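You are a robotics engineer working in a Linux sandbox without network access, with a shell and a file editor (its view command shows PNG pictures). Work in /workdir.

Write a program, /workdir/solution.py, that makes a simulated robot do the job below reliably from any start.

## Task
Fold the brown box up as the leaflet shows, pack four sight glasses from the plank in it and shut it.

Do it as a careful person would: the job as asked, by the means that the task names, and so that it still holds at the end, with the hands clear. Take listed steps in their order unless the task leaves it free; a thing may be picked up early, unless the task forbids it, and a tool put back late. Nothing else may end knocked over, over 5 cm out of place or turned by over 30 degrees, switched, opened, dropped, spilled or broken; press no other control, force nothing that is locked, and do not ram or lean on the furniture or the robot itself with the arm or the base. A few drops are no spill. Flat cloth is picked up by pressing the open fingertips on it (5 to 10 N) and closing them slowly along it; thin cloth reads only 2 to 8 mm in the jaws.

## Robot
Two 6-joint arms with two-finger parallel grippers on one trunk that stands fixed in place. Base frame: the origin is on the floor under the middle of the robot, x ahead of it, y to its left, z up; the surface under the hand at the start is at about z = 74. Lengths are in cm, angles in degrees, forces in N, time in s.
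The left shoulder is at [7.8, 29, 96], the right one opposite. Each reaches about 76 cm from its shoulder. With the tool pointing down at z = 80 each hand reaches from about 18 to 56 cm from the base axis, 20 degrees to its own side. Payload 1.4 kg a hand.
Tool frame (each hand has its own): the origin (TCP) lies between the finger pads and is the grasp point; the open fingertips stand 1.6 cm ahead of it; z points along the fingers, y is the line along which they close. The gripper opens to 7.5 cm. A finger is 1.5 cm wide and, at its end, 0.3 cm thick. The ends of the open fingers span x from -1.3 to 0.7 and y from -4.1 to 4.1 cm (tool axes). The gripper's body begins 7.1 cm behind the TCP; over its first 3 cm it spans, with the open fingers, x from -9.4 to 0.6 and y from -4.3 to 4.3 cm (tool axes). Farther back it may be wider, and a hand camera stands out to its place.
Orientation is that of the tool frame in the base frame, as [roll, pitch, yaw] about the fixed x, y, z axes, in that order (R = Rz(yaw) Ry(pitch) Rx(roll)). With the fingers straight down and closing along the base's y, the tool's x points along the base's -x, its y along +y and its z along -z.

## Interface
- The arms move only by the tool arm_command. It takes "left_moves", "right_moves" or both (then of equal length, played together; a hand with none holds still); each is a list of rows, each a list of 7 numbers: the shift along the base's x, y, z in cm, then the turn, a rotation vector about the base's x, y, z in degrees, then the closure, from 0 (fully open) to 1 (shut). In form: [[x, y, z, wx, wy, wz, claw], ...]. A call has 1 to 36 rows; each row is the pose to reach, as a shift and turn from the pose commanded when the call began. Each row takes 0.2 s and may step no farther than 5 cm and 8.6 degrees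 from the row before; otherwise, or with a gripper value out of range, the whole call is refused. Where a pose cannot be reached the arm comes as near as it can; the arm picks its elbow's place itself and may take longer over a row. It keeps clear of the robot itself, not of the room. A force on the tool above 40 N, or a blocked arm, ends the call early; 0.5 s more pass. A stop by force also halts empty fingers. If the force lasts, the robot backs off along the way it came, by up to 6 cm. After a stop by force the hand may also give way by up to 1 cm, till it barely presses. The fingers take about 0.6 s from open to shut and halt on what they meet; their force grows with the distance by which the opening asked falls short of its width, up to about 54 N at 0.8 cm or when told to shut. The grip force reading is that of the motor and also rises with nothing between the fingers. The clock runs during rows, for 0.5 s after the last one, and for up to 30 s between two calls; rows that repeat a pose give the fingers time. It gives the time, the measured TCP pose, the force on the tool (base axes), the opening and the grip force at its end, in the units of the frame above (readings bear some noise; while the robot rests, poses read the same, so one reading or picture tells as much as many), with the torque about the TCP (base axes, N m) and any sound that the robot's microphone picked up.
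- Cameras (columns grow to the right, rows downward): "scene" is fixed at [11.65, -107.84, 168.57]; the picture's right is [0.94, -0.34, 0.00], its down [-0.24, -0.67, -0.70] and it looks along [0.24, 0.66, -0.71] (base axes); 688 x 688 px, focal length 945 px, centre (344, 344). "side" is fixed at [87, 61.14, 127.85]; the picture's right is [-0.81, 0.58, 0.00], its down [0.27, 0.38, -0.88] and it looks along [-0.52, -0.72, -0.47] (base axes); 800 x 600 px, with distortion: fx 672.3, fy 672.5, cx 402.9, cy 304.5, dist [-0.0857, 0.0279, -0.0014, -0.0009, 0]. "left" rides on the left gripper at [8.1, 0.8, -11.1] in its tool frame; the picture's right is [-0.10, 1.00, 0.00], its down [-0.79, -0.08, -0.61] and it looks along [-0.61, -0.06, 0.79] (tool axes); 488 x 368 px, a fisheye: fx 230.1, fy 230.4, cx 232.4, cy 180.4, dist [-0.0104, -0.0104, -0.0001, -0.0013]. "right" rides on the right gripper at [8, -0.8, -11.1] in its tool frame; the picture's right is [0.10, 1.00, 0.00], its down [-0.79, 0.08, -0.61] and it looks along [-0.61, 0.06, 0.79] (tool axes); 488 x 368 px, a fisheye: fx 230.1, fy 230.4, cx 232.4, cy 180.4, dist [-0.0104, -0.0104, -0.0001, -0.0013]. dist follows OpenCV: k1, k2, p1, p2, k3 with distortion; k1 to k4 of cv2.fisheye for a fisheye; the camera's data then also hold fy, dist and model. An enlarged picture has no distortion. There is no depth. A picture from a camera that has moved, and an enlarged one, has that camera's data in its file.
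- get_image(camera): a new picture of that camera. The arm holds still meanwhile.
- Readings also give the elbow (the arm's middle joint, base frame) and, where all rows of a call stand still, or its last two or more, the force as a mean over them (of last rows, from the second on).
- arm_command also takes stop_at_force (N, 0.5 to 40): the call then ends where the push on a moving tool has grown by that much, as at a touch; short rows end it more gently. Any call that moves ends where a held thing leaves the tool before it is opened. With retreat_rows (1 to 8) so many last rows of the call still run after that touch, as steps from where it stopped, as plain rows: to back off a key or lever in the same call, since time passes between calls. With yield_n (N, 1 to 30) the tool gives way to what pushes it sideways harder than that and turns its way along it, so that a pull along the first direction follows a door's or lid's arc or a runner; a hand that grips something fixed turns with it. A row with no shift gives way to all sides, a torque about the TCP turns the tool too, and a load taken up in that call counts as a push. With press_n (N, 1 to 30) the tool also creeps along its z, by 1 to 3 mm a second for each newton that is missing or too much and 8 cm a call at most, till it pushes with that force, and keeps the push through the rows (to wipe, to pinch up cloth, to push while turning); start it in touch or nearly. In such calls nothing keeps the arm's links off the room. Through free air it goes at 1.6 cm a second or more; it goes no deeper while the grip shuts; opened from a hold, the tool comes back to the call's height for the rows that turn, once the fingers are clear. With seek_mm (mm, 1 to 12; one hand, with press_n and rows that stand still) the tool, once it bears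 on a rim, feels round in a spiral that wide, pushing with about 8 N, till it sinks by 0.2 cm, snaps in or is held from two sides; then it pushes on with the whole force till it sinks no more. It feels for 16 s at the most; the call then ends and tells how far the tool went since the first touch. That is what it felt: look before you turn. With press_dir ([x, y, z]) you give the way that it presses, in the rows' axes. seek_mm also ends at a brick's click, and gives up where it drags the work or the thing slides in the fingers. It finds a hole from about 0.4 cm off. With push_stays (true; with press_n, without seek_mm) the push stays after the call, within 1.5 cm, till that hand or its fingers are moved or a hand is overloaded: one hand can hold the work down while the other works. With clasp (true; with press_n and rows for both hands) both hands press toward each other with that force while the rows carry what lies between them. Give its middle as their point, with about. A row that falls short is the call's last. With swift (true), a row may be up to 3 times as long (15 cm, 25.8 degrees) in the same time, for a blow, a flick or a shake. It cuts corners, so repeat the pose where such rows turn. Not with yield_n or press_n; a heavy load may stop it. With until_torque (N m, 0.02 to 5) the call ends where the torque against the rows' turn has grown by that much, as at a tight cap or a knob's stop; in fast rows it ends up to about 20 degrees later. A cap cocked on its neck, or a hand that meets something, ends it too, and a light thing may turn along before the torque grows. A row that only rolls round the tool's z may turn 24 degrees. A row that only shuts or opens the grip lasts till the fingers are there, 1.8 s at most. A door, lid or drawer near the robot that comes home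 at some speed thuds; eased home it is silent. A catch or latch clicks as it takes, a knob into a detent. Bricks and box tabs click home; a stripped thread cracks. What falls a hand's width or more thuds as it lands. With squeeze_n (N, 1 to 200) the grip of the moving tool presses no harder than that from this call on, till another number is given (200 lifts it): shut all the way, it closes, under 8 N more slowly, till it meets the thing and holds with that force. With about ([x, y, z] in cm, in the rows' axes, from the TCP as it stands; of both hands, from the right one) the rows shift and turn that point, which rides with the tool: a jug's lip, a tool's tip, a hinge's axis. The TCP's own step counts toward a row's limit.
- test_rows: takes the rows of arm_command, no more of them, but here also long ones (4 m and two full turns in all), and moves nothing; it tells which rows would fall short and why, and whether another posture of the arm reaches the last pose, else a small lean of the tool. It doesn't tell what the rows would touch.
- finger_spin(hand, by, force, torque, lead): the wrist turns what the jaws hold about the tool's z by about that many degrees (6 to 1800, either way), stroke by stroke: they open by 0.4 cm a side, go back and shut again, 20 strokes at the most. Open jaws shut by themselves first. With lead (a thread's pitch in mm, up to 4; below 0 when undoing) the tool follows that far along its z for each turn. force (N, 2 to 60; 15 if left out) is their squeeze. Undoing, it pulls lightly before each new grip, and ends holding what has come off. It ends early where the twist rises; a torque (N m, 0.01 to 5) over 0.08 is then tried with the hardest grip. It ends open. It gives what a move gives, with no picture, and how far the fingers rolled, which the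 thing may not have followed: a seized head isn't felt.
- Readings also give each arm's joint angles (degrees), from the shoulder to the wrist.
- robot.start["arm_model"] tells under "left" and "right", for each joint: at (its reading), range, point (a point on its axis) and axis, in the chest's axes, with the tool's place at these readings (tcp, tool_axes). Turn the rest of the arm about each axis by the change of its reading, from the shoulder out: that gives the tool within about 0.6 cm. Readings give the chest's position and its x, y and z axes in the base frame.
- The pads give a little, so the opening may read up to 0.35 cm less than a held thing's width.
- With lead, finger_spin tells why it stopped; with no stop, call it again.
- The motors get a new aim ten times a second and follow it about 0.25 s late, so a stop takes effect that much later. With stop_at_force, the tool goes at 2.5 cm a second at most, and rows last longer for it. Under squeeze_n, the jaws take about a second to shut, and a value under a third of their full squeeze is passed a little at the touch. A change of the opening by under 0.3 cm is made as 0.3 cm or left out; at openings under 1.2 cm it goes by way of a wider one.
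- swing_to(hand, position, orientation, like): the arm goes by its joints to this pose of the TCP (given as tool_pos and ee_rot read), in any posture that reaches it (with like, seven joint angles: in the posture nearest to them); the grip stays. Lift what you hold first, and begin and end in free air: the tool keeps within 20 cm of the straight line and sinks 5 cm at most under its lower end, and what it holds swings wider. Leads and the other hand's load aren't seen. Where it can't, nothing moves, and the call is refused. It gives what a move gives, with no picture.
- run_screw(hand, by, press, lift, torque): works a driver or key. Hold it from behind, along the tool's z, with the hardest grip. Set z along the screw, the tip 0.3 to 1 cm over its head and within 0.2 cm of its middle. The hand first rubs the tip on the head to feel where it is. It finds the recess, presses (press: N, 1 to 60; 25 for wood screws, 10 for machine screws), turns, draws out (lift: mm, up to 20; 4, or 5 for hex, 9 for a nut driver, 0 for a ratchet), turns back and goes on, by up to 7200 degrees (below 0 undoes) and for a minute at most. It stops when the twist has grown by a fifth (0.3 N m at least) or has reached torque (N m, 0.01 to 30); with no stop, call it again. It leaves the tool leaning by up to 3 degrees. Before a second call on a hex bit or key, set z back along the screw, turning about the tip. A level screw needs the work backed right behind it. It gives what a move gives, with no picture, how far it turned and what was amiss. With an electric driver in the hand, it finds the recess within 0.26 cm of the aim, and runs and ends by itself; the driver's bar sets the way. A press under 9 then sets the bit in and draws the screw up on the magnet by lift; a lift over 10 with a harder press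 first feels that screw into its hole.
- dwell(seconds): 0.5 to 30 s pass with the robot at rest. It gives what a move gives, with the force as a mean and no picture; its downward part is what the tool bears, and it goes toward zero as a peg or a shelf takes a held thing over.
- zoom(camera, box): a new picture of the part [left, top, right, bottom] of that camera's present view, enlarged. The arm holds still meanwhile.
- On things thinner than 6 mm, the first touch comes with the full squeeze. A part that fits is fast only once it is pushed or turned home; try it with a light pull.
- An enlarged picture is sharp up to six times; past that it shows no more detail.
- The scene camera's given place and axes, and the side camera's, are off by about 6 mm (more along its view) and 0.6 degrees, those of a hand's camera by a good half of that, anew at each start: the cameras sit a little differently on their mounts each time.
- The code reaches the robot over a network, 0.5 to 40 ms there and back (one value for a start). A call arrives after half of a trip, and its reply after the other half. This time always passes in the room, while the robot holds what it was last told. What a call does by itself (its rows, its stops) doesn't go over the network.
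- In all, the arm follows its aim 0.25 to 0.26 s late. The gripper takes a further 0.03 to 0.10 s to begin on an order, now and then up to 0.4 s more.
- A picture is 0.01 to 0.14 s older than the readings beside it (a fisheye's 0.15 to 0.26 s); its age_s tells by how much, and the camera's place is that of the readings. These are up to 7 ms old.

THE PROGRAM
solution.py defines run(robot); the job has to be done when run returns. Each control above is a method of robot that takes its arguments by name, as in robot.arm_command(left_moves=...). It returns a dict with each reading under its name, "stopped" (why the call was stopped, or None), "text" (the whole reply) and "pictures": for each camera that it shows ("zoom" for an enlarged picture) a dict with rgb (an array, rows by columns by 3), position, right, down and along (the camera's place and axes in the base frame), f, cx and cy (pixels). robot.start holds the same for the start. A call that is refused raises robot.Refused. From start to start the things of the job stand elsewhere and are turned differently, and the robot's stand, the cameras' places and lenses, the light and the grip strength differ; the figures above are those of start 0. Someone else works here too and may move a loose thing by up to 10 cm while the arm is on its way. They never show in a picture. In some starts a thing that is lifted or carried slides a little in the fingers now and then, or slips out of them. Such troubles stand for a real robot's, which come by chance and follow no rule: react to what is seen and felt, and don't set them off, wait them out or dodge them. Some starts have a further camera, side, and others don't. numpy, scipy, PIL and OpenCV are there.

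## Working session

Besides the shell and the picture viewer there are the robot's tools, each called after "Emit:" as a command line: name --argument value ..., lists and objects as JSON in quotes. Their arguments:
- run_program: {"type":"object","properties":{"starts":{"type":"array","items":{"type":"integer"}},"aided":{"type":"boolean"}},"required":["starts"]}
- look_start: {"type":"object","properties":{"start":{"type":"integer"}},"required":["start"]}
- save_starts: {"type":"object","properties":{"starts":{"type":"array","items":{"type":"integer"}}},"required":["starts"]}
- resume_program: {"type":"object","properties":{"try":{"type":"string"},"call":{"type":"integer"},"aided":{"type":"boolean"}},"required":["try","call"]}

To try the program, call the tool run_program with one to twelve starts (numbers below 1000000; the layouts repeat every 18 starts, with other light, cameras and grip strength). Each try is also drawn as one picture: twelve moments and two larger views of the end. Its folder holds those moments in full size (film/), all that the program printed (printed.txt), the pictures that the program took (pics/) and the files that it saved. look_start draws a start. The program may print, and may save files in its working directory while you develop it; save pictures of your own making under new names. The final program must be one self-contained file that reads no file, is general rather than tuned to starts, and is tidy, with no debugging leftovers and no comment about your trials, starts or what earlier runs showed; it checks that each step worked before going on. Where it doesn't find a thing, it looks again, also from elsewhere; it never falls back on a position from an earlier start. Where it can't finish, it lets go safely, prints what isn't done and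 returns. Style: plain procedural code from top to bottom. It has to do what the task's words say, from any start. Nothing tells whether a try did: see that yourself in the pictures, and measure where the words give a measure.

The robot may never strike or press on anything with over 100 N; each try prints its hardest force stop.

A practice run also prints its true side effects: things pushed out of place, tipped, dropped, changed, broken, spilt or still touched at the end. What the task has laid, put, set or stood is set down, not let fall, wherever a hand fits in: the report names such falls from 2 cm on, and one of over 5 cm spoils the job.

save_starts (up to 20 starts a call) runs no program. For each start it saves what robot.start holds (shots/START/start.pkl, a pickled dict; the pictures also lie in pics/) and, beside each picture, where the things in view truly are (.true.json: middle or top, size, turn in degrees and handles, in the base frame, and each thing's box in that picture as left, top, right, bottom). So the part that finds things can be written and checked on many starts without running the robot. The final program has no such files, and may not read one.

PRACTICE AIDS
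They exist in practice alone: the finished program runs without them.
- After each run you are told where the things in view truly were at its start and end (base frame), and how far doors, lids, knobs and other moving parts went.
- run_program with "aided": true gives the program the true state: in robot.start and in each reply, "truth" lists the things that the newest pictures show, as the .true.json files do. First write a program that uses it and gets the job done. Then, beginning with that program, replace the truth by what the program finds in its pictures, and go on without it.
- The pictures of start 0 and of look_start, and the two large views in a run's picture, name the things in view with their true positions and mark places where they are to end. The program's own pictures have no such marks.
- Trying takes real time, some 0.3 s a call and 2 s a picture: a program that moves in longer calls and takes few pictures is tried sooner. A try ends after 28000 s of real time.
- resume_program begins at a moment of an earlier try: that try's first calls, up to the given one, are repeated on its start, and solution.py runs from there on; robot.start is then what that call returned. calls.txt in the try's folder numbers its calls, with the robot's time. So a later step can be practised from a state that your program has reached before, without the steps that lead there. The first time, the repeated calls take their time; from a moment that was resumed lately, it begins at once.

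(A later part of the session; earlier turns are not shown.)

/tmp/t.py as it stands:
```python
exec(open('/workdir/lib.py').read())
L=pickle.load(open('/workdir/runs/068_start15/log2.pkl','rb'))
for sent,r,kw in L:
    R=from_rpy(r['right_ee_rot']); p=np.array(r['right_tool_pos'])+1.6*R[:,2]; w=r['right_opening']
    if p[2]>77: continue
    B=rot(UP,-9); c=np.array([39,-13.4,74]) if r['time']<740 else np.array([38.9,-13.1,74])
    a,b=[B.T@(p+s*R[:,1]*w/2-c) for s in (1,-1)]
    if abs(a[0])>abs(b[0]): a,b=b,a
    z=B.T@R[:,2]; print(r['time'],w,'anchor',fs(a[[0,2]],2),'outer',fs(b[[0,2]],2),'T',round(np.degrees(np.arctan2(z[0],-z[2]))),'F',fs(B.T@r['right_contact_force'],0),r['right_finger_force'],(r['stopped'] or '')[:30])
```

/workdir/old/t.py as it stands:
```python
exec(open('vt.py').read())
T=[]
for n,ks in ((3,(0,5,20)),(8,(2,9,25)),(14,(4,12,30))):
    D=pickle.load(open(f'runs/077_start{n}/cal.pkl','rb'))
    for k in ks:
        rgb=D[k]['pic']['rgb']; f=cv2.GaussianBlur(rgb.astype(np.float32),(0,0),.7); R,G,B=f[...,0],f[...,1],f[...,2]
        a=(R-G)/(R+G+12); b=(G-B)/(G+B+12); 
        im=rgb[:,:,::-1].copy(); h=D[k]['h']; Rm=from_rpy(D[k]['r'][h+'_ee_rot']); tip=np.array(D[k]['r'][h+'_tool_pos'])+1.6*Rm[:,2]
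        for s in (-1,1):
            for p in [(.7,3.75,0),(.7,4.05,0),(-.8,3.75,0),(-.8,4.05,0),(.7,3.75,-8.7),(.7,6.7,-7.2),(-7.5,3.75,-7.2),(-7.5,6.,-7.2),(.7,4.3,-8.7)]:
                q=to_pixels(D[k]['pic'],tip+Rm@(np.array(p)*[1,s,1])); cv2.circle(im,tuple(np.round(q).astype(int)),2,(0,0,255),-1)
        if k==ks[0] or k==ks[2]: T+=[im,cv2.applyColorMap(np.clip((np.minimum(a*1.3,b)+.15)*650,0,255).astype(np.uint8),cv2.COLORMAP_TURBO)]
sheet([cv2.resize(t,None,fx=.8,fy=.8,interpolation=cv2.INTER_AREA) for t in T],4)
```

```bash
cd /workdir; cat l.sh; for s in 57 67; do echo "=== $s"; grep -n -A60 'turn_ears_in done' runs/104_start$s/log.txt | cut -c1-220 | head -70; done
```

```text
#!/bin/bash
# l.sh RUN [grep pattern]
cd /workdir; for d in runs/$1*; do echo "## $d"; grep -v "== see approach" $d/log.txt | grep -E "${2:-.}" | cut -c1-${3:-170}; done
=== 57
57:-- turn_ears_in done #518 t688 cpu 10
58-== see approach:1012 #525 t699 box 38.8 -18.2 -5 (e 0.04 0.26 0.4) Ffe 92(96)
59-  pinch r 8.49 -4.06 1.34 |e -0.1 -0.1 -0.1 |r -0 0 -0 |F -1 -1 -0 | 0.2 56.5
60-0.2 0.2 0.0 == 90 #543 t723 box 38.6 -18.2 -3 (e 0.24 0.26 -1.6) F 90 fr 88 top 4 in 3
61-   l -4.09 8.63 7.42 |e -0.1 -0.0 -0.1 |r -0 -0 -0 |F -2 3 1 | 0.0 39.6
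62-   r 8.32 -3.71 1.24 |e -0.0 0.3 -0.2 |r 1 1 2 |F -0 -2 10 | 0.2 57.2
63-0.7 0.7 0.5 0.8 1.2 1.3 == shut #551 t731 box 38.6 -18.2 -3 (e 0.24 0.26 -1.6) N 92 Ffe 96 Nfe 97 fr 91 top 31 in 113
64-   l -3.47 7.71 3.03 |e 0.5 -0.6 1.6 |r -1 -2 1 |F -12 3 29 | 1.88 51.8
65-Trouble: the inner wall has not rolled over the ears
66-['make_front:1371', 'roll_front:1327']
67-== trouble #552 t731 box 38.6 -18.2 -3 (e 0.24 0.26 -1.6)
68-== see take_stock:832 #561 t746 box 38.8 -18.3 -4 (e -0.27 0.55 0.0) Nfe 85(88) top 40(53) in 62(91)
69-== stock #561 t746 box 38.8 -18.3 -4 (e -0.27 0.55 0.0) top 40(53) in 62(91)
70-== see approach:1012 #566 t757 box 38.8 -18.3 -4 (e -0.09 0.64 0.3) F 81(78) N 73(75) Ffe 90(84) fr 45(44) top 40(53) in 62(91)
71-  pinch r 8.55 -4.06 1.28 |e -0.0 -0.1 -0.1 |r -0 0 0 |F 1 0 1 | 0.2 57.0
72--0.6 -0.6 -0.6 == 90 #585 t781 box 38.7 -17.9 -3 (e 0.01 0.24 -0.7) F 91
73-   l -4.03 8.39 7.54 |e -0.0 -0.3 0.0 |r -0 -0 -0 |F -2 1 1 | 0.0 43.3
74-   r 8.43 -3.49 1.19 |e 0.1 0.5 -0.2 |r 2 0 1 |F 0 -2 12 | 0.2 56.4
75--0.0 1.0 1.6 1.5 1.8 2.2 == shut #593 t790 box 38.8 -17.9 -3 (e -0.09 0.24 -0.7) N 92 Nfe 136 fr 63 top 73 in 46
76-   l -3.92 8.26 3.65 |e 0.1 -0.0 2.2 |r 1 -2 -1 |F -8 1 36 | 0.0 41.9
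77-Trouble: the inner wall has not rolled over the ears
78-['make_front:1371', 'roll_front:1327']
79-== trouble #594 t790 box 38.8 -17.9 -3 (e -0.09 0.24 -0.7)
80-== see take_stock:832 #603 t805 box 38.9 -19.0 -3 (e -0.26 0.59 0.2) N 73(75) top 41(37) in 63(95)
81-== stock #603 t805 box 38.9 -19.0 -3 (e -0.26 0.59 0.2) in 63(95)
82-== see approach:1012 #609 t819 box 38.9 -19.0 -3 (e -0.04 0.38 0.5) F 81(78) Ffe 92(100) fr 52(56) in 63(95)
83-  pinch r 8.27 -4.16 1.27 |e -0.3 -0.2 -0.1 |r -0 1 -0 |F -2 0 2 | 0.2 56.9
84--0.9 -0.9 -0.8 == 90 #626 t841 box 38.6 -18.7 -2 (e 0.26 0.08 -0.5) F 90 Nfe 89
85-   l -4.00 8.47 7.42 |e -0.0 -0.2 -0.1 |r -0 -0 -0 |F -2 2 1 | 0.0 43.8
86-   r 8.21 -3.74 1.24 |e -0.1 0.3 -0.2 |r 2 1 1 |F 2 -2 11 | 0.2 57.2
87-0.0 1.2 2.0 1.9 2.1   lag l -4.14 5.61 3.83 |e -0.1 -0.7 2.4 |r -1 -1 -0 |F -6 2 32 | 2.4 0.0
88-== lag #633 t848 box 38.6 -18.7 -2 (e 0.26 0.08 -0.5) N 92 Nfe 143 fr 79 top 80 in 27
89-Trouble: the front wall does not give way
90-['make_front:1371', 'roll_front:1323', 'push_on:1301']
91-== trouble #635 t850 box 38.6 -18.7 -2 (e 0.26 0.08 -0.5) Ffe 88 Nfe 89 fr 50 top 42 in 63
92-== see take_stock:832 #644 t864 box 38.3 -18.8 -2 (e -0.14 0.53 -0.2) N 73(75) top 42(-2) in 63(106)
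93-== stock #644 t864 box 38.3 -18.8 -2 (e -0.14 0.53 -0.2) top 42(-2) in 63(106)
94-== see approach:1012 #650 t877 box 38.3 -18.8 -2 (e 0.05 0.40 0.1) F 81(78) Ffe 88(72) top 42(-2) in 63(106)
95-  pinch r 8.58 -4.06 1.31 |e 0.0 -0.1 -0.1 |r -0 0 -0 |F 0 -1 2 | 0.2 56.7
96--0.6 -0.6 -0.5 == 90 #667 t900 box 38.1 -18.2 -2 (e 0.25 -0.20 0.1) F 90
97-   l -3.93 8.52 7.65 |e 0.1 -0.1 0.1 |r -0 -0 -0 |F 0 1 1 | 0.0 37.8
98-   r 8.24 -3.45 1.24 |e -0.1 0.5 -0.2 |r 2 0 1 |F 2 -3 11 | 0.2 57.1
99-0.1 1.4 2.1 1.8 2.0   lag l -4.19 5.40 3.72 |e -0.2 -0.9 2.3 |r -2 -0 -1 |F -8 3 37 | 2.42 0.0
100-== lag #674 t906 box 38.1 -18.2 -2 (e 0.25 -0.20 0.1) N 92 Nfe 142 fr 81 top 76 in 30
101-Trouble: the front wall does not give way
102-['make_front:1371', 'roll_front:1323', 'push_on:1301']
103-== trouble #676 t908 box 38.1 -18.2 -2 (e 0.25 -0.20 0.1) Nfe 89 fr 48 top 42 in 63
104-TROUBLE gave up []
105-== end #681 t913 box 37.9 -18.3 -2 (e 0.45 -0.10 0.1) F 81
=== 67
65:-- turn_ears_in done #581 t749 cpu 10
66-== see approach:1012 #588 t759 box 40.0 -19.5 -2 (e -0.06 1.14 0.5) F 78(78) Ffe 87(96)
67-  pinch r 8.52 -4.00 1.30 |e -0.0 -0.0 -0.1 |r -0 0 -0 |F -4 -0 2 | 0.19 56.2
68-0.2 0.2 0.1 == 90 #606 t783 box 39.6 -19.8 -1 (e 0.34 1.44 -0.5) F 90 fr 82 top 5 in 4
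69-   l -4.02 8.70 7.24 |e -0.0 0.0 -0.3 |r 0 -0 -0 |F -1 3 -2 | 0.0 43.1
70-   r 7.82 -4.08 1.24 |e -0.5 -0.1 -0.2 |r 0 1 1 |F -0 -4 9 | 0.22 56.1
71-0.2 0.3 0.3 0.5 0.6 0.6 == shut #614 t792 box 39.6 -19.7 -1 (e 0.34 1.34 -0.5) N 88 fr 89 top 82 in 83
72-   l -3.42 7.28 2.01 |e 0.6 -1.0 0.6 |r -3 -1 1 |F -1 -2 6 | 1.57 40.6
73-Trouble: the inner wall has not rolled over the ears
74-['make_front:1371', 'roll_front:1327']
75-== trouble #615 t792 box 39.6 -19.7 -1 (e 0.34 1.34 -0.5)
76-== see take_stock:832 #624 t805 box 39.5 -19.6 -2 (e -0.15 1.66 1.4) N 80(82) top 51(63) in 41(35)
77-== stock #624 t805 box 39.5 -19.6 -2 (e -0.15 1.66 1.4) Fbe 87(76) Nbe 88(80) top 51(63) in 41(35)
78-== see approach:1012 #629 t817 box 39.5 -19.6 -2 (e -0.13 1.57 1.1) F 78(78) Ffe 87(76) Fbe 87(76) Nbe 88(80) fr 51(101) top 51(63) in 41(35)
79-  pinch r 8.36 -4.13 1.17 |e -0.2 -0.1 -0.2 |r -0 0 -0 |F -2 -1 -1 | 0.19 56.0
80--0.5 -0.6 -0.7 == 90 #650 t842 box 39.3 -19.2 -2 (e 0.07 1.17 1.1) F 90
81-   l -4.05 8.55 7.51 |e -0.0 -0.1 0.0 |r -0 0 -0 |F -1 0 0 | 0.0 30.1
82-   r 8.01 -3.87 1.09 |e -0.4 0.1 -0.3 |r 1 1 -0 |F 1 -2 7 | 0.19 56.3
83--0.5 -1.5 -2.0 -1.9    STOP 655 stopped in row 3 (left hand): the held thing left the tool;  succeeds:1798 make_front:1371 roll_front:1323 push_on:1298
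84-   STOP 656 stopped in row 2 (left hand): the held thing left the tool;  succeeds:1798 make_front:1371 roll_front:1323 push_on:1298
85--1.5    STOP 658 stopped in row 1 (left hand): the held thing left the tool;  succeeds:1798 make_front:1371 roll_front:1323 push_on:1298
86--0.9 == shut #661 t856 box 39.8 -20.5 1 tilt 1 N 76 Nfe 37 fr 1 top 74 in 18
87-   l -4.73 10.42 0.61 |e -0.7 2.1 -0.8 |r 5 1 4 |F -1 2 10 | 0.97 46.7
88-== see click_tabs:1342 #673 t867 box 38.9 -19.1 -7 (e -0.06 0.67 0.8) F 77(88) N 71(88) Nfe 36(90) Nbe 88(80) fr 10(90) top 54(75) in 30(105)
89-Trouble: the hand found nothing to bear on
90-['make_front:1372', 'click_tabs:1347', 'touch_down:340']
91-== trouble #691 t884 box 39.0 -19.0 -7 (e -0.16 0.57 0.8) Ffe 85
92-== see take_stock:832 #700 t898 box 38.9 -18.9 -6 (e -0.35 0.89 0.6) Nfe 58(90) Fbe 87(76) Nbe 88(80) top 50(-8) in 31(86)
93-== stock #700 t898 box 38.9 -18.9 -6 (e -0.35 0.89 0.6) Nfe 58(12) Fbe 87(80) Nbe 88(96) top 50(-8) in 31(86)
94-== see approach:1012 #706 t910 box 38.9 -18.9 -6 (e -0.15 0.97 1.0) F 73(88) N 71(88) Nfe 58(12) Fbe 87(80) Nbe 88(96) fr 15(17) in 31(86)
95-  pinch r -7.96 -5.05 1.43 |e 0.3 -0.0 0.0 |r -0 -1 -0 |F -1 1 -1 | 0.19 56.4
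96-['T', 'near fro', '-0.36 -0.74']
97-  ear l -6.48 9.28 1.33 |e -0.3 4.4 -1.0 |r 12 2 4 |F 8 22 20 | 3.62 2.7
98-== bent #713 t927 box 40.0 -21.4 -11 (e -1.25 3.47 6.0) N 81 Nfe 74 fr 7 top 90 in 36
99-== see approach:1012 #723 t942 box 39.8 -19.9 -7 (e -0.06 0.26 2.1) F 73(88) N 80(88) Ffe 83(65) Fbe 87(80) Nbe 88(96) fr 25(17) in 40(86)
100-  pinch r 8.41 -5.02 1.16 |e 0.1 -0.0 -0.2 |r 0 -0 -0 |F -2 -0 -1 | 0.24 36.0
101-['T', 'far fron', '0.46 -0.74']
102-  ear l 8.12 6.20 3.88 |e 2.0 1.4 1.2 |r 2 -5 2 |F -11 17 18 | 3.59 0.7
103-== bent #734 t970 box 39.2 -21.7 -7 (e 0.54 2.06 2.1) F 80 Ffe 108 Nfe 105 Fbe 68 fr 93 top 41 in 34
104-Trouble: the box is not to be seen as it should be
105-['make_front:1370', 'turn_ears_in:1281', 'take_stock:832', 'see:1871', 'see:696']
106-== trouble #746 t989 box 39.7 -20.5 -5 (e 0.04 0.86 0.1) Nfe 78 top 47
107-== see take_stock:832 #755 t998 box 39.7 -20.5 -5 (e -0.29 0.60 0.8) N 78(88) Nfe 78(85) Nbe 88(96) top 47(12) in 36(84)
108-== stock #755 t998 box 39.7 -20.5 -5 (e -0.29 0.60 0.8) N 78(88) top 47(12) in 36(84)
109-== see approach:1012 #761 t1012 box 39.7 -20.5 -5 (e -0.10 0.56 0.7) F 78(88) N 78(88) Ffe 87(65) Nfe 78(65) fr 47(37) top 47(12) in 36(84)
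110-  pinch r -8.10 -1.99 1.37 |e 0.2 0.0 -0.0 |r 0 -1 -1 |F -1 -1 0 | 0.22 56.1
111-== see shift_box:1117 #771 t1024 box 39.7 -17.8 -5 (e -0.18 0.47 1.6) F 78(88) N 80(88) Ffe 87(65) Nfe 78(65) fr 46(37) top 47(12) in 36(84)
112-== see approach:1012 #777 t1030 box 39.7 -17.8 -5 (e -0.21 0.69 1.6) F 78(88) N 80(88) Nfe 78(65) fr 46(37) in 36(84)
113-  pinch r -8.03 -5.09 1.46 |e 0.3 -0.1 0.1 |r -0 -0 -0 |F 0 0 -0 | 0.22 57.0
114-['T', 'near fro', '-0.36 -0.74']
115-  ear l -6.88 8.03 1.60 |e -0.7 3.2 -0.7 |r 7 3 1 |F 8 15 11 | 3.56 0.1
116-== bent #786 t1048 box 40.5 -18.5 -6 (e -1.01 1.39 2.6) Ffe 123 Nfe 149 Nbe 24 fr 96 top 42
117-== see approach:1012 #796 t1063 box 40.6 -18.3 -6 (e -0.15 0.21 1.4) F 76(88) N 80(88) Ffe 87(65) Nbe 48(92) fr 52(37) top 42(12) in 36(84)
118-  pinch r 8.25 -4.89 1.30 |e -0.0 0.1 -0.1 |r 0 1 -1 |F -4 1 -0 | 0.22 53.5
119-['T', 'far fron', '0.46 -0.74']
120-  ear l 8.09 7.82 2.32 |e 1.9 3.0 -0.3 |r 5 -2 6 |F -4 15 5 | 3.56 0.0
121-== bent #805 t1083 box 40.1 -19.3 -6 (e 0.35 1.21 1.4) F 81 Ffe 150 Nfe 133 Fbe 32 fr 96
122-== see take_stock:832 #814 t1098 box 40.1 -18.6 -6 (e -0.31 0.28 2.3) Nfe 80(85) Fbe 51(72) Nbe 48(92) top 42(12) in 36(84)
123-== stock #814 t1098 box 40.1 -18.6 -6 (e -0.31 0.28 2.3) Nfe 80(72) top 42(12) in 36(84)
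124-Trouble: an ear has not gone in
125-['make_front:1370', 'turn_ears_in:1283']
```

```bash
cd /workdir; for s in 54 56 59 60 61 62 65 68 70 71; do echo "=== $s"; grep -A22 'turn_ears_in done' runs/104_start$s/log.txt | grep -E '== (90|shut|see|lag)|pinch|^ +l |^ +r |^[0-9. -]+' | cut -c1-220 | head -12; done
```

```text
=== 54
-- turn_ears_in done #576 t735 cpu 9
== see approach:1012 #582 t744 box 37.9 -18.3 -11 (e -0.03 0.32 0.9) Ffe 92(92) Nfe 85(72) Nbe 89(96)
  pinch r 8.45 -4.06 1.24 |e -0.0 -0.1 -0.2 |r -0 0 0 |F -3 -0 2 | 0.2 54.0
-0.1 -0.1 -0.2 == 90 #600 t768 box 37.3 -18.4 -10 (e 0.57 0.42 -0.1) F 89 Nfe 88 fr 87 top 5 in 3
   l -3.90 8.40 7.62 |e 0.1 -0.3 0.1 |r -1 -0 -0 |F -1 2 0 | 0.0 41.1
   r 7.84 -4.11 1.22 |e -0.5 -0.1 -0.2 |r 1 2 1 |F 1 -1 7 | 0.2 54.2
0.7 0.8 0.7 0.8 1.2 0.2 == shut #608 t778 box 37.3 -18.4 -10 (e 0.57 0.42 -0.1) N 88 fr 90 top 70 in 110
   l -3.55 7.90 1.67 |e 0.5 -0.4 0.3 |r -1 -1 -0 |F 2 -3 0 | 0.86 33.0
== see click_tabs:1342 #618 t788 box 38.7 -13.7 -5 (e -0.08 0.31 0.0) Nbe 89(96)
   heard click, click succeeds:1798 make_front:1372 click_tabs:1351
   r 6.61 7.68 4.58 |e 0.1 -0.1 -0.3 |r -1 -0 -0 |F -1 0 16 | 0.0 39.9
   r 6.43 7.58 4.24 |e 0.0 0.1 -0.0 |r -0 -0 -0 |F 0 -0 25 | 0.0 39.5
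=== 56
-- turn_ears_in done #373 t515 cpu 9
== see approach:1012 #377 t524 box 41.4 -18.4 -5 (e 0.11 0.07 0.9) F 80(78) Ffe 91(96) Fbe 85(92)
  pinch r 8.68 -4.09 1.30 |e 0.1 -0.1 -0.1 |r -1 0 -1 |F -2 -1 2 | 0.21 50.6
0.3 0.3 0.1 == 90 #395 t548 box 41.1 -18.5 -4 (e 0.41 0.17 -0.1) F 90 fr 86 top 4 in 3
   l -4.02 8.74 7.48 |e -0.0 0.1 -0.0 |r -0 0 0 |F -2 3 0 | 0.0 37.7
   r 8.00 -3.98 1.23 |e -0.4 0.0 -0.2 |r 0 1 1 |F 1 -3 9 | 0.21 51.3
1.0 0.9 0.7 0.4 0.2    STOP 401 stopped in row 1 (left hand): the held thing left the tool;  succeeds:1798 make_front:1371 roll_front:1323 push_on:1298
0.2 == shut #404 t559 box 41.0 -18.4 -4 (e 0.51 0.07 -0.1) N 87 fr 91 top 57 in 122
   l -3.44 8.16 1.45 |e 0.6 -0.1 0.0 |r 0 -1 0 |F 1 -4 3 | 0.83 40.3
== see click_tabs:1342 #414 t572 box 38.7 -13.8 -5 tilt 1 Fbe 85(92) top 58(75) in 121(105)
   r 6.12 7.81 4.61 |e -0.1 -0.0 -0.3 |r -0 -0 1 |F -1 -1 16 | 0.0 39.3
   heard click, click succeeds:1798 make_front:1372 click_tabs:1352
=== 59
-- turn_ears_in done #473 t626 cpu 10
== see approach:1012 #478 t638 box 38.5 -14.0 -20 (e -1.06 -0.21 0.1) Ffe 92(96)
  pinch r 8.52 -3.80 1.41 |e 0.1 0.2 0.0 |r 0 -0 -0 |F -0 -1 2 | 0.2 50.9
0.1 0.0 -0.1 == 90 #492 t659 box 38.2 -13.9 -18 (e -0.76 -0.31 -1.9) F 91 fr 90 top 3 bk 3
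   l -4.04 8.54 7.37 |e -0.0 -0.1 -0.1 |r -0 0 -0 |F -0 0 -2 | 0.0 39.7
   r 8.11 -3.65 1.35 |e -0.1 0.4 -0.0 |r 1 0 2 |F 1 -3 11 | 0.22 51.4
0.6 0.6 0.6 0.4 0.3    STOP 498 stopped in row 1 (left hand): the held thing left the tool;  succeeds:1798 make_front:1371 roll_front:1323 push_on:1298
0.4 == shut #501 t670 box 38.2 -13.9 -18 (e -0.76 -0.31 -1.9) N 88 top 70 in 110
   l -3.40 8.17 1.75 |e 0.6 -0.1 0.4 |r -1 -1 1 |F -3 -0 6 | 0.86 50.5
== see click_tabs:1342 #511 t683 box 39.0 -12.6 -20 (e -1.28 -0.16 -0.3)
   SHORT left hand out of reach, approached as far as the arm can row 1 (row 1: the arm can't take that pose from this posture; short by 0.0 cm and 6.0 degrees) succeeds:1798 make_front:1372 click_tabs:1351
   heard click, click succeeds:1798 make_front:1372 click_tabs:1351
=== 60
-- turn_ears_in done #605 t803 cpu 12
== see approach:1012 #610 t813 box 38.9 -15.8 -2 (e -0.02 -1.20 -0.6) Ffe 88(92)
  pinch r 8.22 -4.03 1.41 |e -0.1 -0.0 0.0 |r -0 0 -0 |F -1 0 2 | 0.19 60.5
0.3 0.4 0.2 == 90 #629 t838 box 38.5 -15.5 -1 (e 0.38 -1.50 -1.6) F 89 fr 91 top 6 in 4
   l -4.06 8.70 7.38 |e -0.1 0.1 -0.1 |r 0 0 0 |F -0 3 2 | 0.0 39.5
   r 7.72 -3.46 1.33 |e -0.4 0.5 -0.1 |r 2 2 1 |F 1 -3 10 | 0.22 60.4
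0.4 0.5 0.4 0.6 0.0    STOP 635 stopped in row 1 (left hand): the held thing left the tool;  succeeds:1798 make_front:1371 roll_front:1323 push_on:1298
0.3 == shut #638 t849 box 38.6 -15.7 -1 (e 0.28 -1.30 -1.6) N 89 top 68 in 112
   l -3.39 8.50 1.71 |e 0.6 0.2 0.3 |r 0 -1 1 |F -3 -1 11 | 0.83 60.2
== see click_tabs:1342 #648 t860 box 38.8 -13.2 -5 tilt 1 top 68(75) in 112(105)
   heard click, click succeeds:1798 make_front:1372 click_tabs:1351
   r 6.64 7.91 4.43 |e 0.1 -0.1 -0.1 |r 0 0 0 |F -2 -1 19 | 0.0 43.5
=== 61
-- turn_ears_in done #525 t689 cpu 9
== see approach:1012 #530 t698 box 37.3 -19.4 -5 (e 0.63 -0.53 0.1) Ffe 92(96)
  pinch r 8.42 -3.97 1.38 |e 0.1 0.0 -0.0 |r 0 0 -0 |F 0 -0 -0 | 0.21 54.3
0.2 0.2 0.1 == 90 #550 t724 box 36.9 -19.6 -3 (e 1.03 -0.33 -1.9) F 90 fr 88 top 4 in 3
   l -4.04 8.58 7.56 |e -0.0 -0.1 0.1 |r -0 -0 -1 |F -1 3 0 | 0.0 41.9
   r 7.95 -3.92 1.28 |e -0.2 0.1 -0.1 |r 1 0 2 |F 1 -4 10 | 0.21 53.9
0.6 0.7 0.4 0.1 0.0 0.2 == shut #558 t734 box 36.9 -19.6 -3 (e 1.03 -0.33 -1.9) N 89 top 69 in 111
   l -3.78 8.19 1.74 |e 0.2 -0.1 0.3 |r -0 -1 1 |F 1 -3 9 | 0.86 30.8
== see click_tabs:1342 #568 t746 box 38.3 -13.9 -5 (e 0.52 -0.09 0.1)
   SHORT right hand out of reach, approached as far as the arm can row 21 (row 21: the arm would meet the other arm; short by 1.1 cm and 1.0 degrees) succeeds:1798 make_front:1372 click_tabs:1345 hover:782 go:776
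   heard click, click succeeds:1798 make_front:1372 click_tabs:1351
   r 6.56 7.74 4.35 |e -0.1 0.0 -0.3 |r 0 1 -0 |F -0 -0 18 | 0.0 39.8
=== 62
-- turn_ears_in done #526 t692 cpu 10
== see approach:1012 #533 t704 box 39.1 -17.7 -4 (e -0.22 0.37 0.1) N 82(88) Ffe 91(100) Nfe 89(96)
  pinch r 8.27 -3.93 1.42 |e -0.2 0.1 0.0 |r -0 0 1 |F 1 -0 -0 | 0.21 53.0
0.3 0.3 0.1 == 90 #550 t728 box 38.6 -17.3 -2 (e 0.28 -0.03 -1.9) F 89 fr 91 top 6 in 5
   l -3.93 8.67 7.46 |e 0.1 0.0 -0.0 |r 0 -0 -0 |F -3 4 2 | 0.0 40.2
   r 7.94 -3.55 1.29 |e -0.3 0.4 -0.1 |r 2 1 1 |F 1 -2 8 | 0.21 53.4
0.5 0.5 0.3 0.1 0.1 0.3 == shut #558 t737 box 38.6 -17.4 -2 (e 0.28 0.07 -1.9) N 90 top 69 in 111
   l -3.36 8.48 1.80 |e 0.6 0.2 0.4 |r 1 -2 1 |F 0 -0 8 | 0.86 33.5
== see click_tabs:1342 #568 t751 box 38.7 -14.9 -5 tilt 1
   heard click, click succeeds:1798 make_front:1372 click_tabs:1351
   r 6.84 8.05 4.29 |e 0.1 -0.1 -0.1 |r -0 -0 0 |F -2 -1 17 | 0.0 37.2
   r 6.68 8.18 4.15 |e 0.1 0.0 -0.0 |r -0 -0 1 |F 0 1 23 | 0.0 37.7
=== 65
-- turn_ears_in done #590 t748 cpu 10
== see approach:1012 #597 t760 box 41.1 -19.9 -5 (e 0.43 -0.22 -0.1) F 80(80) Ffe 91(92)
  pinch r 8.36 -4.02 1.24 |e -0.1 -0.0 -0.2 |r 0 0 0 |F -0 -1 -1 | 0.2 57.7
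0.2 0.3 0.4 == 90 #616 t785 box 40.5 -19.6 -4 (e 1.03 -0.52 -1.1) F 89 fr 91 top 10 in 8
   l -3.93 8.25 7.72 |e 0.1 -0.4 0.2 |r -0 -1 -0 |F 1 4 0 | 0.0 44.9
   r 7.78 -3.75 1.11 |e -0.5 0.2 -0.3 |r 2 2 1 |F 2 -2 8 | 0.22 57.7
0.8 0.7 0.7 0.5    STOP 621 stopped in row 3 (left hand): the held thing left the tool;  succeeds:1798 make_front:1371 roll_front:1323 push_on:1298
0.4 0.4 == shut #625 t796 box 40.5 -19.8 -3 (e 1.03 -0.32 -2.1) N 88 top 70 in 110
   l -3.48 8.32 1.79 |e 0.5 0.0 0.4 |r 0 -2 1 |F 0 -1 6 | 0.85 58.6
== see click_tabs:1342 #635 t809 box 37.9 -14.7 -5 tilt 2
   r 6.58 7.90 4.25 |e -0.1 0.2 -0.0 |r 0 -0 0 |F 1 -0 22 | 0.0 40.9
   heard click, click succeeds:1798 make_front:1372 click_tabs:1351
=== 68
-- turn_ears_in done #449 t613 cpu 10
== see approach:1012 #455 t623 box 38.9 -13.2 -11 (e -0.49 -0.17 0.5) Ffe 90(92)
  pinch r 8.54 -3.97 1.29 |e 0.0 0.0 -0.1 |r 0 0 0 |F -4 -2 2 | 0.21 59.0
0.2 0.2 0.2 == 90 #473 t648 box 38.6 -13.2 -9 (e -0.19 -0.17 -1.5) F 90 fr 89 top 4 in 3 bk 3
   l -4.05 8.55 7.49 |e -0.1 -0.1 -0.0 |r -0 0 -0 |F 1 1 -2 | 0.0 45.3
   r 8.04 -3.73 1.19 |e -0.3 0.3 -0.2 |r 1 1 2 |F 1 -3 11 | 0.21 58.9
0.8 0.8 0.7 0.5 0.5 0.5 == shut #481 t657 box 38.6 -13.2 -9 (e -0.19 -0.17 -1.5) N 90 top 70 in 110
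   l -3.28 8.20 1.96 |e 0.7 -0.1 0.6 |r -0 -2 1 |F -1 -1 6 | 0.87 38.7
== see click_tabs:1342 #491 t669 box 39.4 -13.8 -10 (e -0.79 -0.23 0.2)
   heard click, click succeeds:1798 make_front:1372 click_tabs:1351
   r 6.57 7.75 4.45 |e -0.0 0.0 -0.1 |r 0 1 -0 |F -0 -1 18 | 0.0 42.4
   r 6.60 7.79 4.37 |e 0.0 0.0 -0.1 |r 0 1 -0 |F -0 -0 21 | 0.0 42.3
=== 70
-- turn_ears_in done #481 t654 cpu 9
== see approach:1012 #488 t666 box 38.6 -25.5 -4 (e -0.69 0.68 0.3) Ffe 92(92)
  pinch r 8.34 -3.94 1.36 |e 0.0 0.1 -0.0 |r -0 0 0 |F -1 -0 0 | 0.22 51.9
0.2 0.1 0.1 == 90 #504 t687 box 37.6 -25.6 -3 (e 0.31 0.78 -0.7) F 89 fr 86 top 5 in 4 bk 3
   l -4.06 8.62 7.61 |e -0.1 -0.0 0.1 |r -0 -0 0 |F -1 5 1 | 0.0 39.8
   r 7.44 -3.96 1.24 |e -0.7 0.0 -0.2 |r 1 2 1 |F -0 -4 9 | 0.22 51.9
1.0 1.0 1.0 0.5 0.4 0.5 == shut #512 t697 box 37.7 -25.5 -3 (e 0.21 0.68 -0.7) N 88 fr 90 top 69 in 111
   l -3.53 7.92 1.94 |e 0.5 -0.4 0.5 |r -1 -1 1 |F 2 -5 7 | 0.86 52.1
== see click_tabs:1342 #524 t711 box 39.2 -15.9 0 tilt 1
   SHORT right hand out of reach, approached as far as the arm can row 26 (row 26: the arm would meet the other arm; short by 1.4 cm and 5.0 degrees) succeeds:1798 make_front:1372 click_tabs:1345 hover:782 go:776
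   heard click, click succeeds:1798 make_front:1372 click_tabs:1351
   STOP 542 stopped in row 2 (left hand): the held thing left the tool;  succeeds:1798 make_front:1372 click_tabs:1352
=== 71
-- turn_ears_in done #583 t771 cpu 11
== see approach:1012 #589 t782 box 39.8 -17.8 -2 (e -0.22 0.70 0.2) F 78(77) Ffe 91(88)
  pinch r 8.75 -3.96 1.45 |e 0.1 0.0 0.0 |r -0 0 -1 |F -3 0 0 | 0.2 54.3
0.0 -0.0 -0.2 == 90 #607 t806 box 39.0 -17.9 -1 (e 0.58 0.80 -0.8) F 89 fr 87 top 5 in 3
   l -4.02 8.52 7.65 |e -0.0 -0.1 0.1 |r -0 -0 -0 |F 0 1 2 | 0.0 42.1
   r 7.68 -3.96 1.31 |e -0.7 0.0 -0.1 |r 1 2 1 |F 1 -2 6 | 0.2 53.8
0.8 0.7 0.7 0.4 0.4 0.4 == shut #615 t815 box 39.1 -17.9 -1 (e 0.48 0.80 -0.8) N 88 fr 90 top 72 in 108
   l -3.38 7.89 1.83 |e 0.6 -0.4 0.4 |r -1 -2 0 |F 1 -3 5 | 0.88 26.9
== see click_tabs:1342 #625 t827 box 39.3 -14.5 -5 tilt 1
   heard click, click succeeds:1798 make_front:1372 click_tabs:1351
   r 6.41 7.99 4.50 |e -0.2 0.0 -0.1 |r -0 0 -0 |F -0 -1 16 | 0.0 41.6
   r 6.40 7.88 4.33 |e -0.1 -0.1 -0.1 |r -1 -0 -0 |F 2 1 22 | 0.0 41.5
```

```bash
cd /workdir; cat t.py | head -60; ls runs/104_start57/pics | wc -l; grep -n "get_image" runs/104_start57/calls.txt | sed -n '1,400p' | awk '$1+0>0' | grep -E "^[0-9]+:(54[0-9]|55[0-9]|53[0-9]) " ; ls runs/104_start57/pics | grep -E "side|scene" | grep png | tr '\n' ' '; echo; ls runs/104_start67/pics | grep -E "side|scene" | grep png | tr '\n' ' '; cat crop.py; cat mont.py
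```

```text
import os,glob,pickle,json,time,sys
for f in sorted(os.path.basename(g) for g in glob.glob('/workdir/p[1-9].py')): exec(compile(open('/workdir/'+f).read(),f,'exec'))
np.set_printoptions(precision=2,suppress=True,linewidth=170)
S.error={n:np.zeros(15) for n in (*HANDS,'scene')}
S.gain={}
FLAT=dict(x=0.,y=0.,z=0.,psi=0.,pitch=0.,roll=0.,**dict.fromkeys(PANELS,0.))
def fs(v,n=1): return ' '.join(f'{x:.{n}f}' for x in v)
def draw(view,x,txt='',s=1.):
    im=cv2.resize(view['picture']['rgb'][:,:,::-1],None,fx=s,fy=s,interpolation=cv2.INTER_CUBIC); i,px,n=outline(view,x)
    if len(i):
        ok,d=card_edges(view,px,n,2)
        for p,k in zip(px,ok): cv2.circle(im,tuple(np.round((p*s-.5)*8).astype(int)),6,(255,255,0) if k else (0,0,255),-1,shift=3)
    cv2.putText(im,txt,(5,im.shape[0]-8),0,.45,(0,255,255),1); return im
def sheet(T,c=4):
    h,w=T[0].shape[:2]; T=[cv2.resize(t,(w,h),interpolation=cv2.INTER_AREA) for t in T]
    T=T+[T[0]*0]*(-len(T)%c); cv2.imwrite('/workdir/view/a.png',np.vstack([np.hstack(T[i:i+c]) for i in range(0,len(T),c)]))
def shot(n):
    s=pickle.load(open(f'/workdir/shots/{n}/start.pkl','rb')); th={t['name']:t for f in glob.glob(f'/workdir/shots/{n}/pics/*.true.json') for t in json.load(open(f))['things']}
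    return s,th
def load(f,error=None):
    o=pickle.load(open(f,'rb')); S.error=error or o['error']; S.box=dict(o['box']); o['views']=[make_view(n,p,o['reading']) for n,p in o['views']]; return o
def load_cp(f):
    s,d=pickle.load(open(f,'rb')); vars(S).update(s); return d
def restore(f):
    S.clear=pickle.load(open(glob.glob(os.path.dirname(f)+'/cp*calibrate*')[0],'rb'))[0]['clear']; o=load(f); vars(S).update(o['state']); S.reading=o['reading']; return o
222
543:543 722.8 s get_image
551:551 731.3 s get_image
552:552 731.4 s get_image
000_scene.png 000_side.png 002_scene.png 055_scene.png 220_side.png 260_side.png 370_side.png 409_side.png 456_side.png 492_side.png 512_side.png 518_side.png 535_side.png 557_side.png 592_side.png 600_side.png 601_side.png 635_side.png 643_side.png 644_side.png 678_side.png 685_side.png 687_side.png 720_side.png 727_side.png 729_side.png 734_side.png 
000_scene.png 000_side.png 002_scene.png 056_scene.png 154_side.png 185_side.png 251_side.png 289_side.png 418_side.png 483_side.png 530_side.png 573_side.png 579_side.png 601_side.png 623_side.png 658_side.png 666_side.png 667_side.png 703_side.png 714_side.png 727_scene.png 745_side.png 768_side.png 790_side.png 801_scene.png 802_side.png 843_side.png 862_side.png 873_side.png 878_side.png import sys,cv2,numpy as np
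# crop.py cols scale l t r b files...
cols,sc=int(sys.argv[1]),float(sys.argv[2]); l,t,r,b=map(int,sys.argv[3:7]); T=[]
for f in sys.argv[7:]:
    im=cv2.resize(cv2.imread(f)[t:b,l:r],None,fx=sc,fy=sc,interpolation=cv2.INTER_CUBIC); cv2.putText(im,f.split('/')[-1][:-4],(3,14),0,.5,(0,255,255),1); T.append(im)
while len(T)%cols: T.append(T[0]*0)
cv2.imwrite('view/a.png',np.vstack([np.hstack(T[i:i+cols]) for i in range(0,len(T),cols)]))
import sys,cv2,numpy as np
# usage: mont.py cols width files...
cols=int(sys.argv[1]); w=int(sys.argv[2]); fs=sys.argv[3:]
ims=[]
for f in fs:
    im=cv2.imread(f); s=w/im.shape[1]
    im=cv2.resize(im,None,fx=s,fy=s,interpolation=cv2.INTER_AREA if s<1 else cv2.INTER_CUBIC)[:, :w]
    im=(255*(im/255.)**0.75).astype(np.uint8)
    cv2.putText(im,f.split('/')[-1][:-4],(4,16),0,0.5,(0,255,255),1); ims.append(im)
rows=[]
for i in range(0,len(ims),cols):
    r=ims[i:i+cols]; h=max(x.shape[0] for x in r)
    row=np.zeros((h,w*cols,3),np.uint8)
    for j,x in enumerate(r): row[:x.shape[0],j*w:j*w+x.shape[1]]=x
    rows.append(row)
cv2.imwrite('/workdir/view/a.png',np.vstack(rows))
```

```bash
cd /workdir; python3 crop.py 3 2.2 330 250 600 470 runs/104_start57/pics/{592,600,643}_side.png runs/104_start67/pics/{658,666,703}_side.png
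```

```text
(no output)
```

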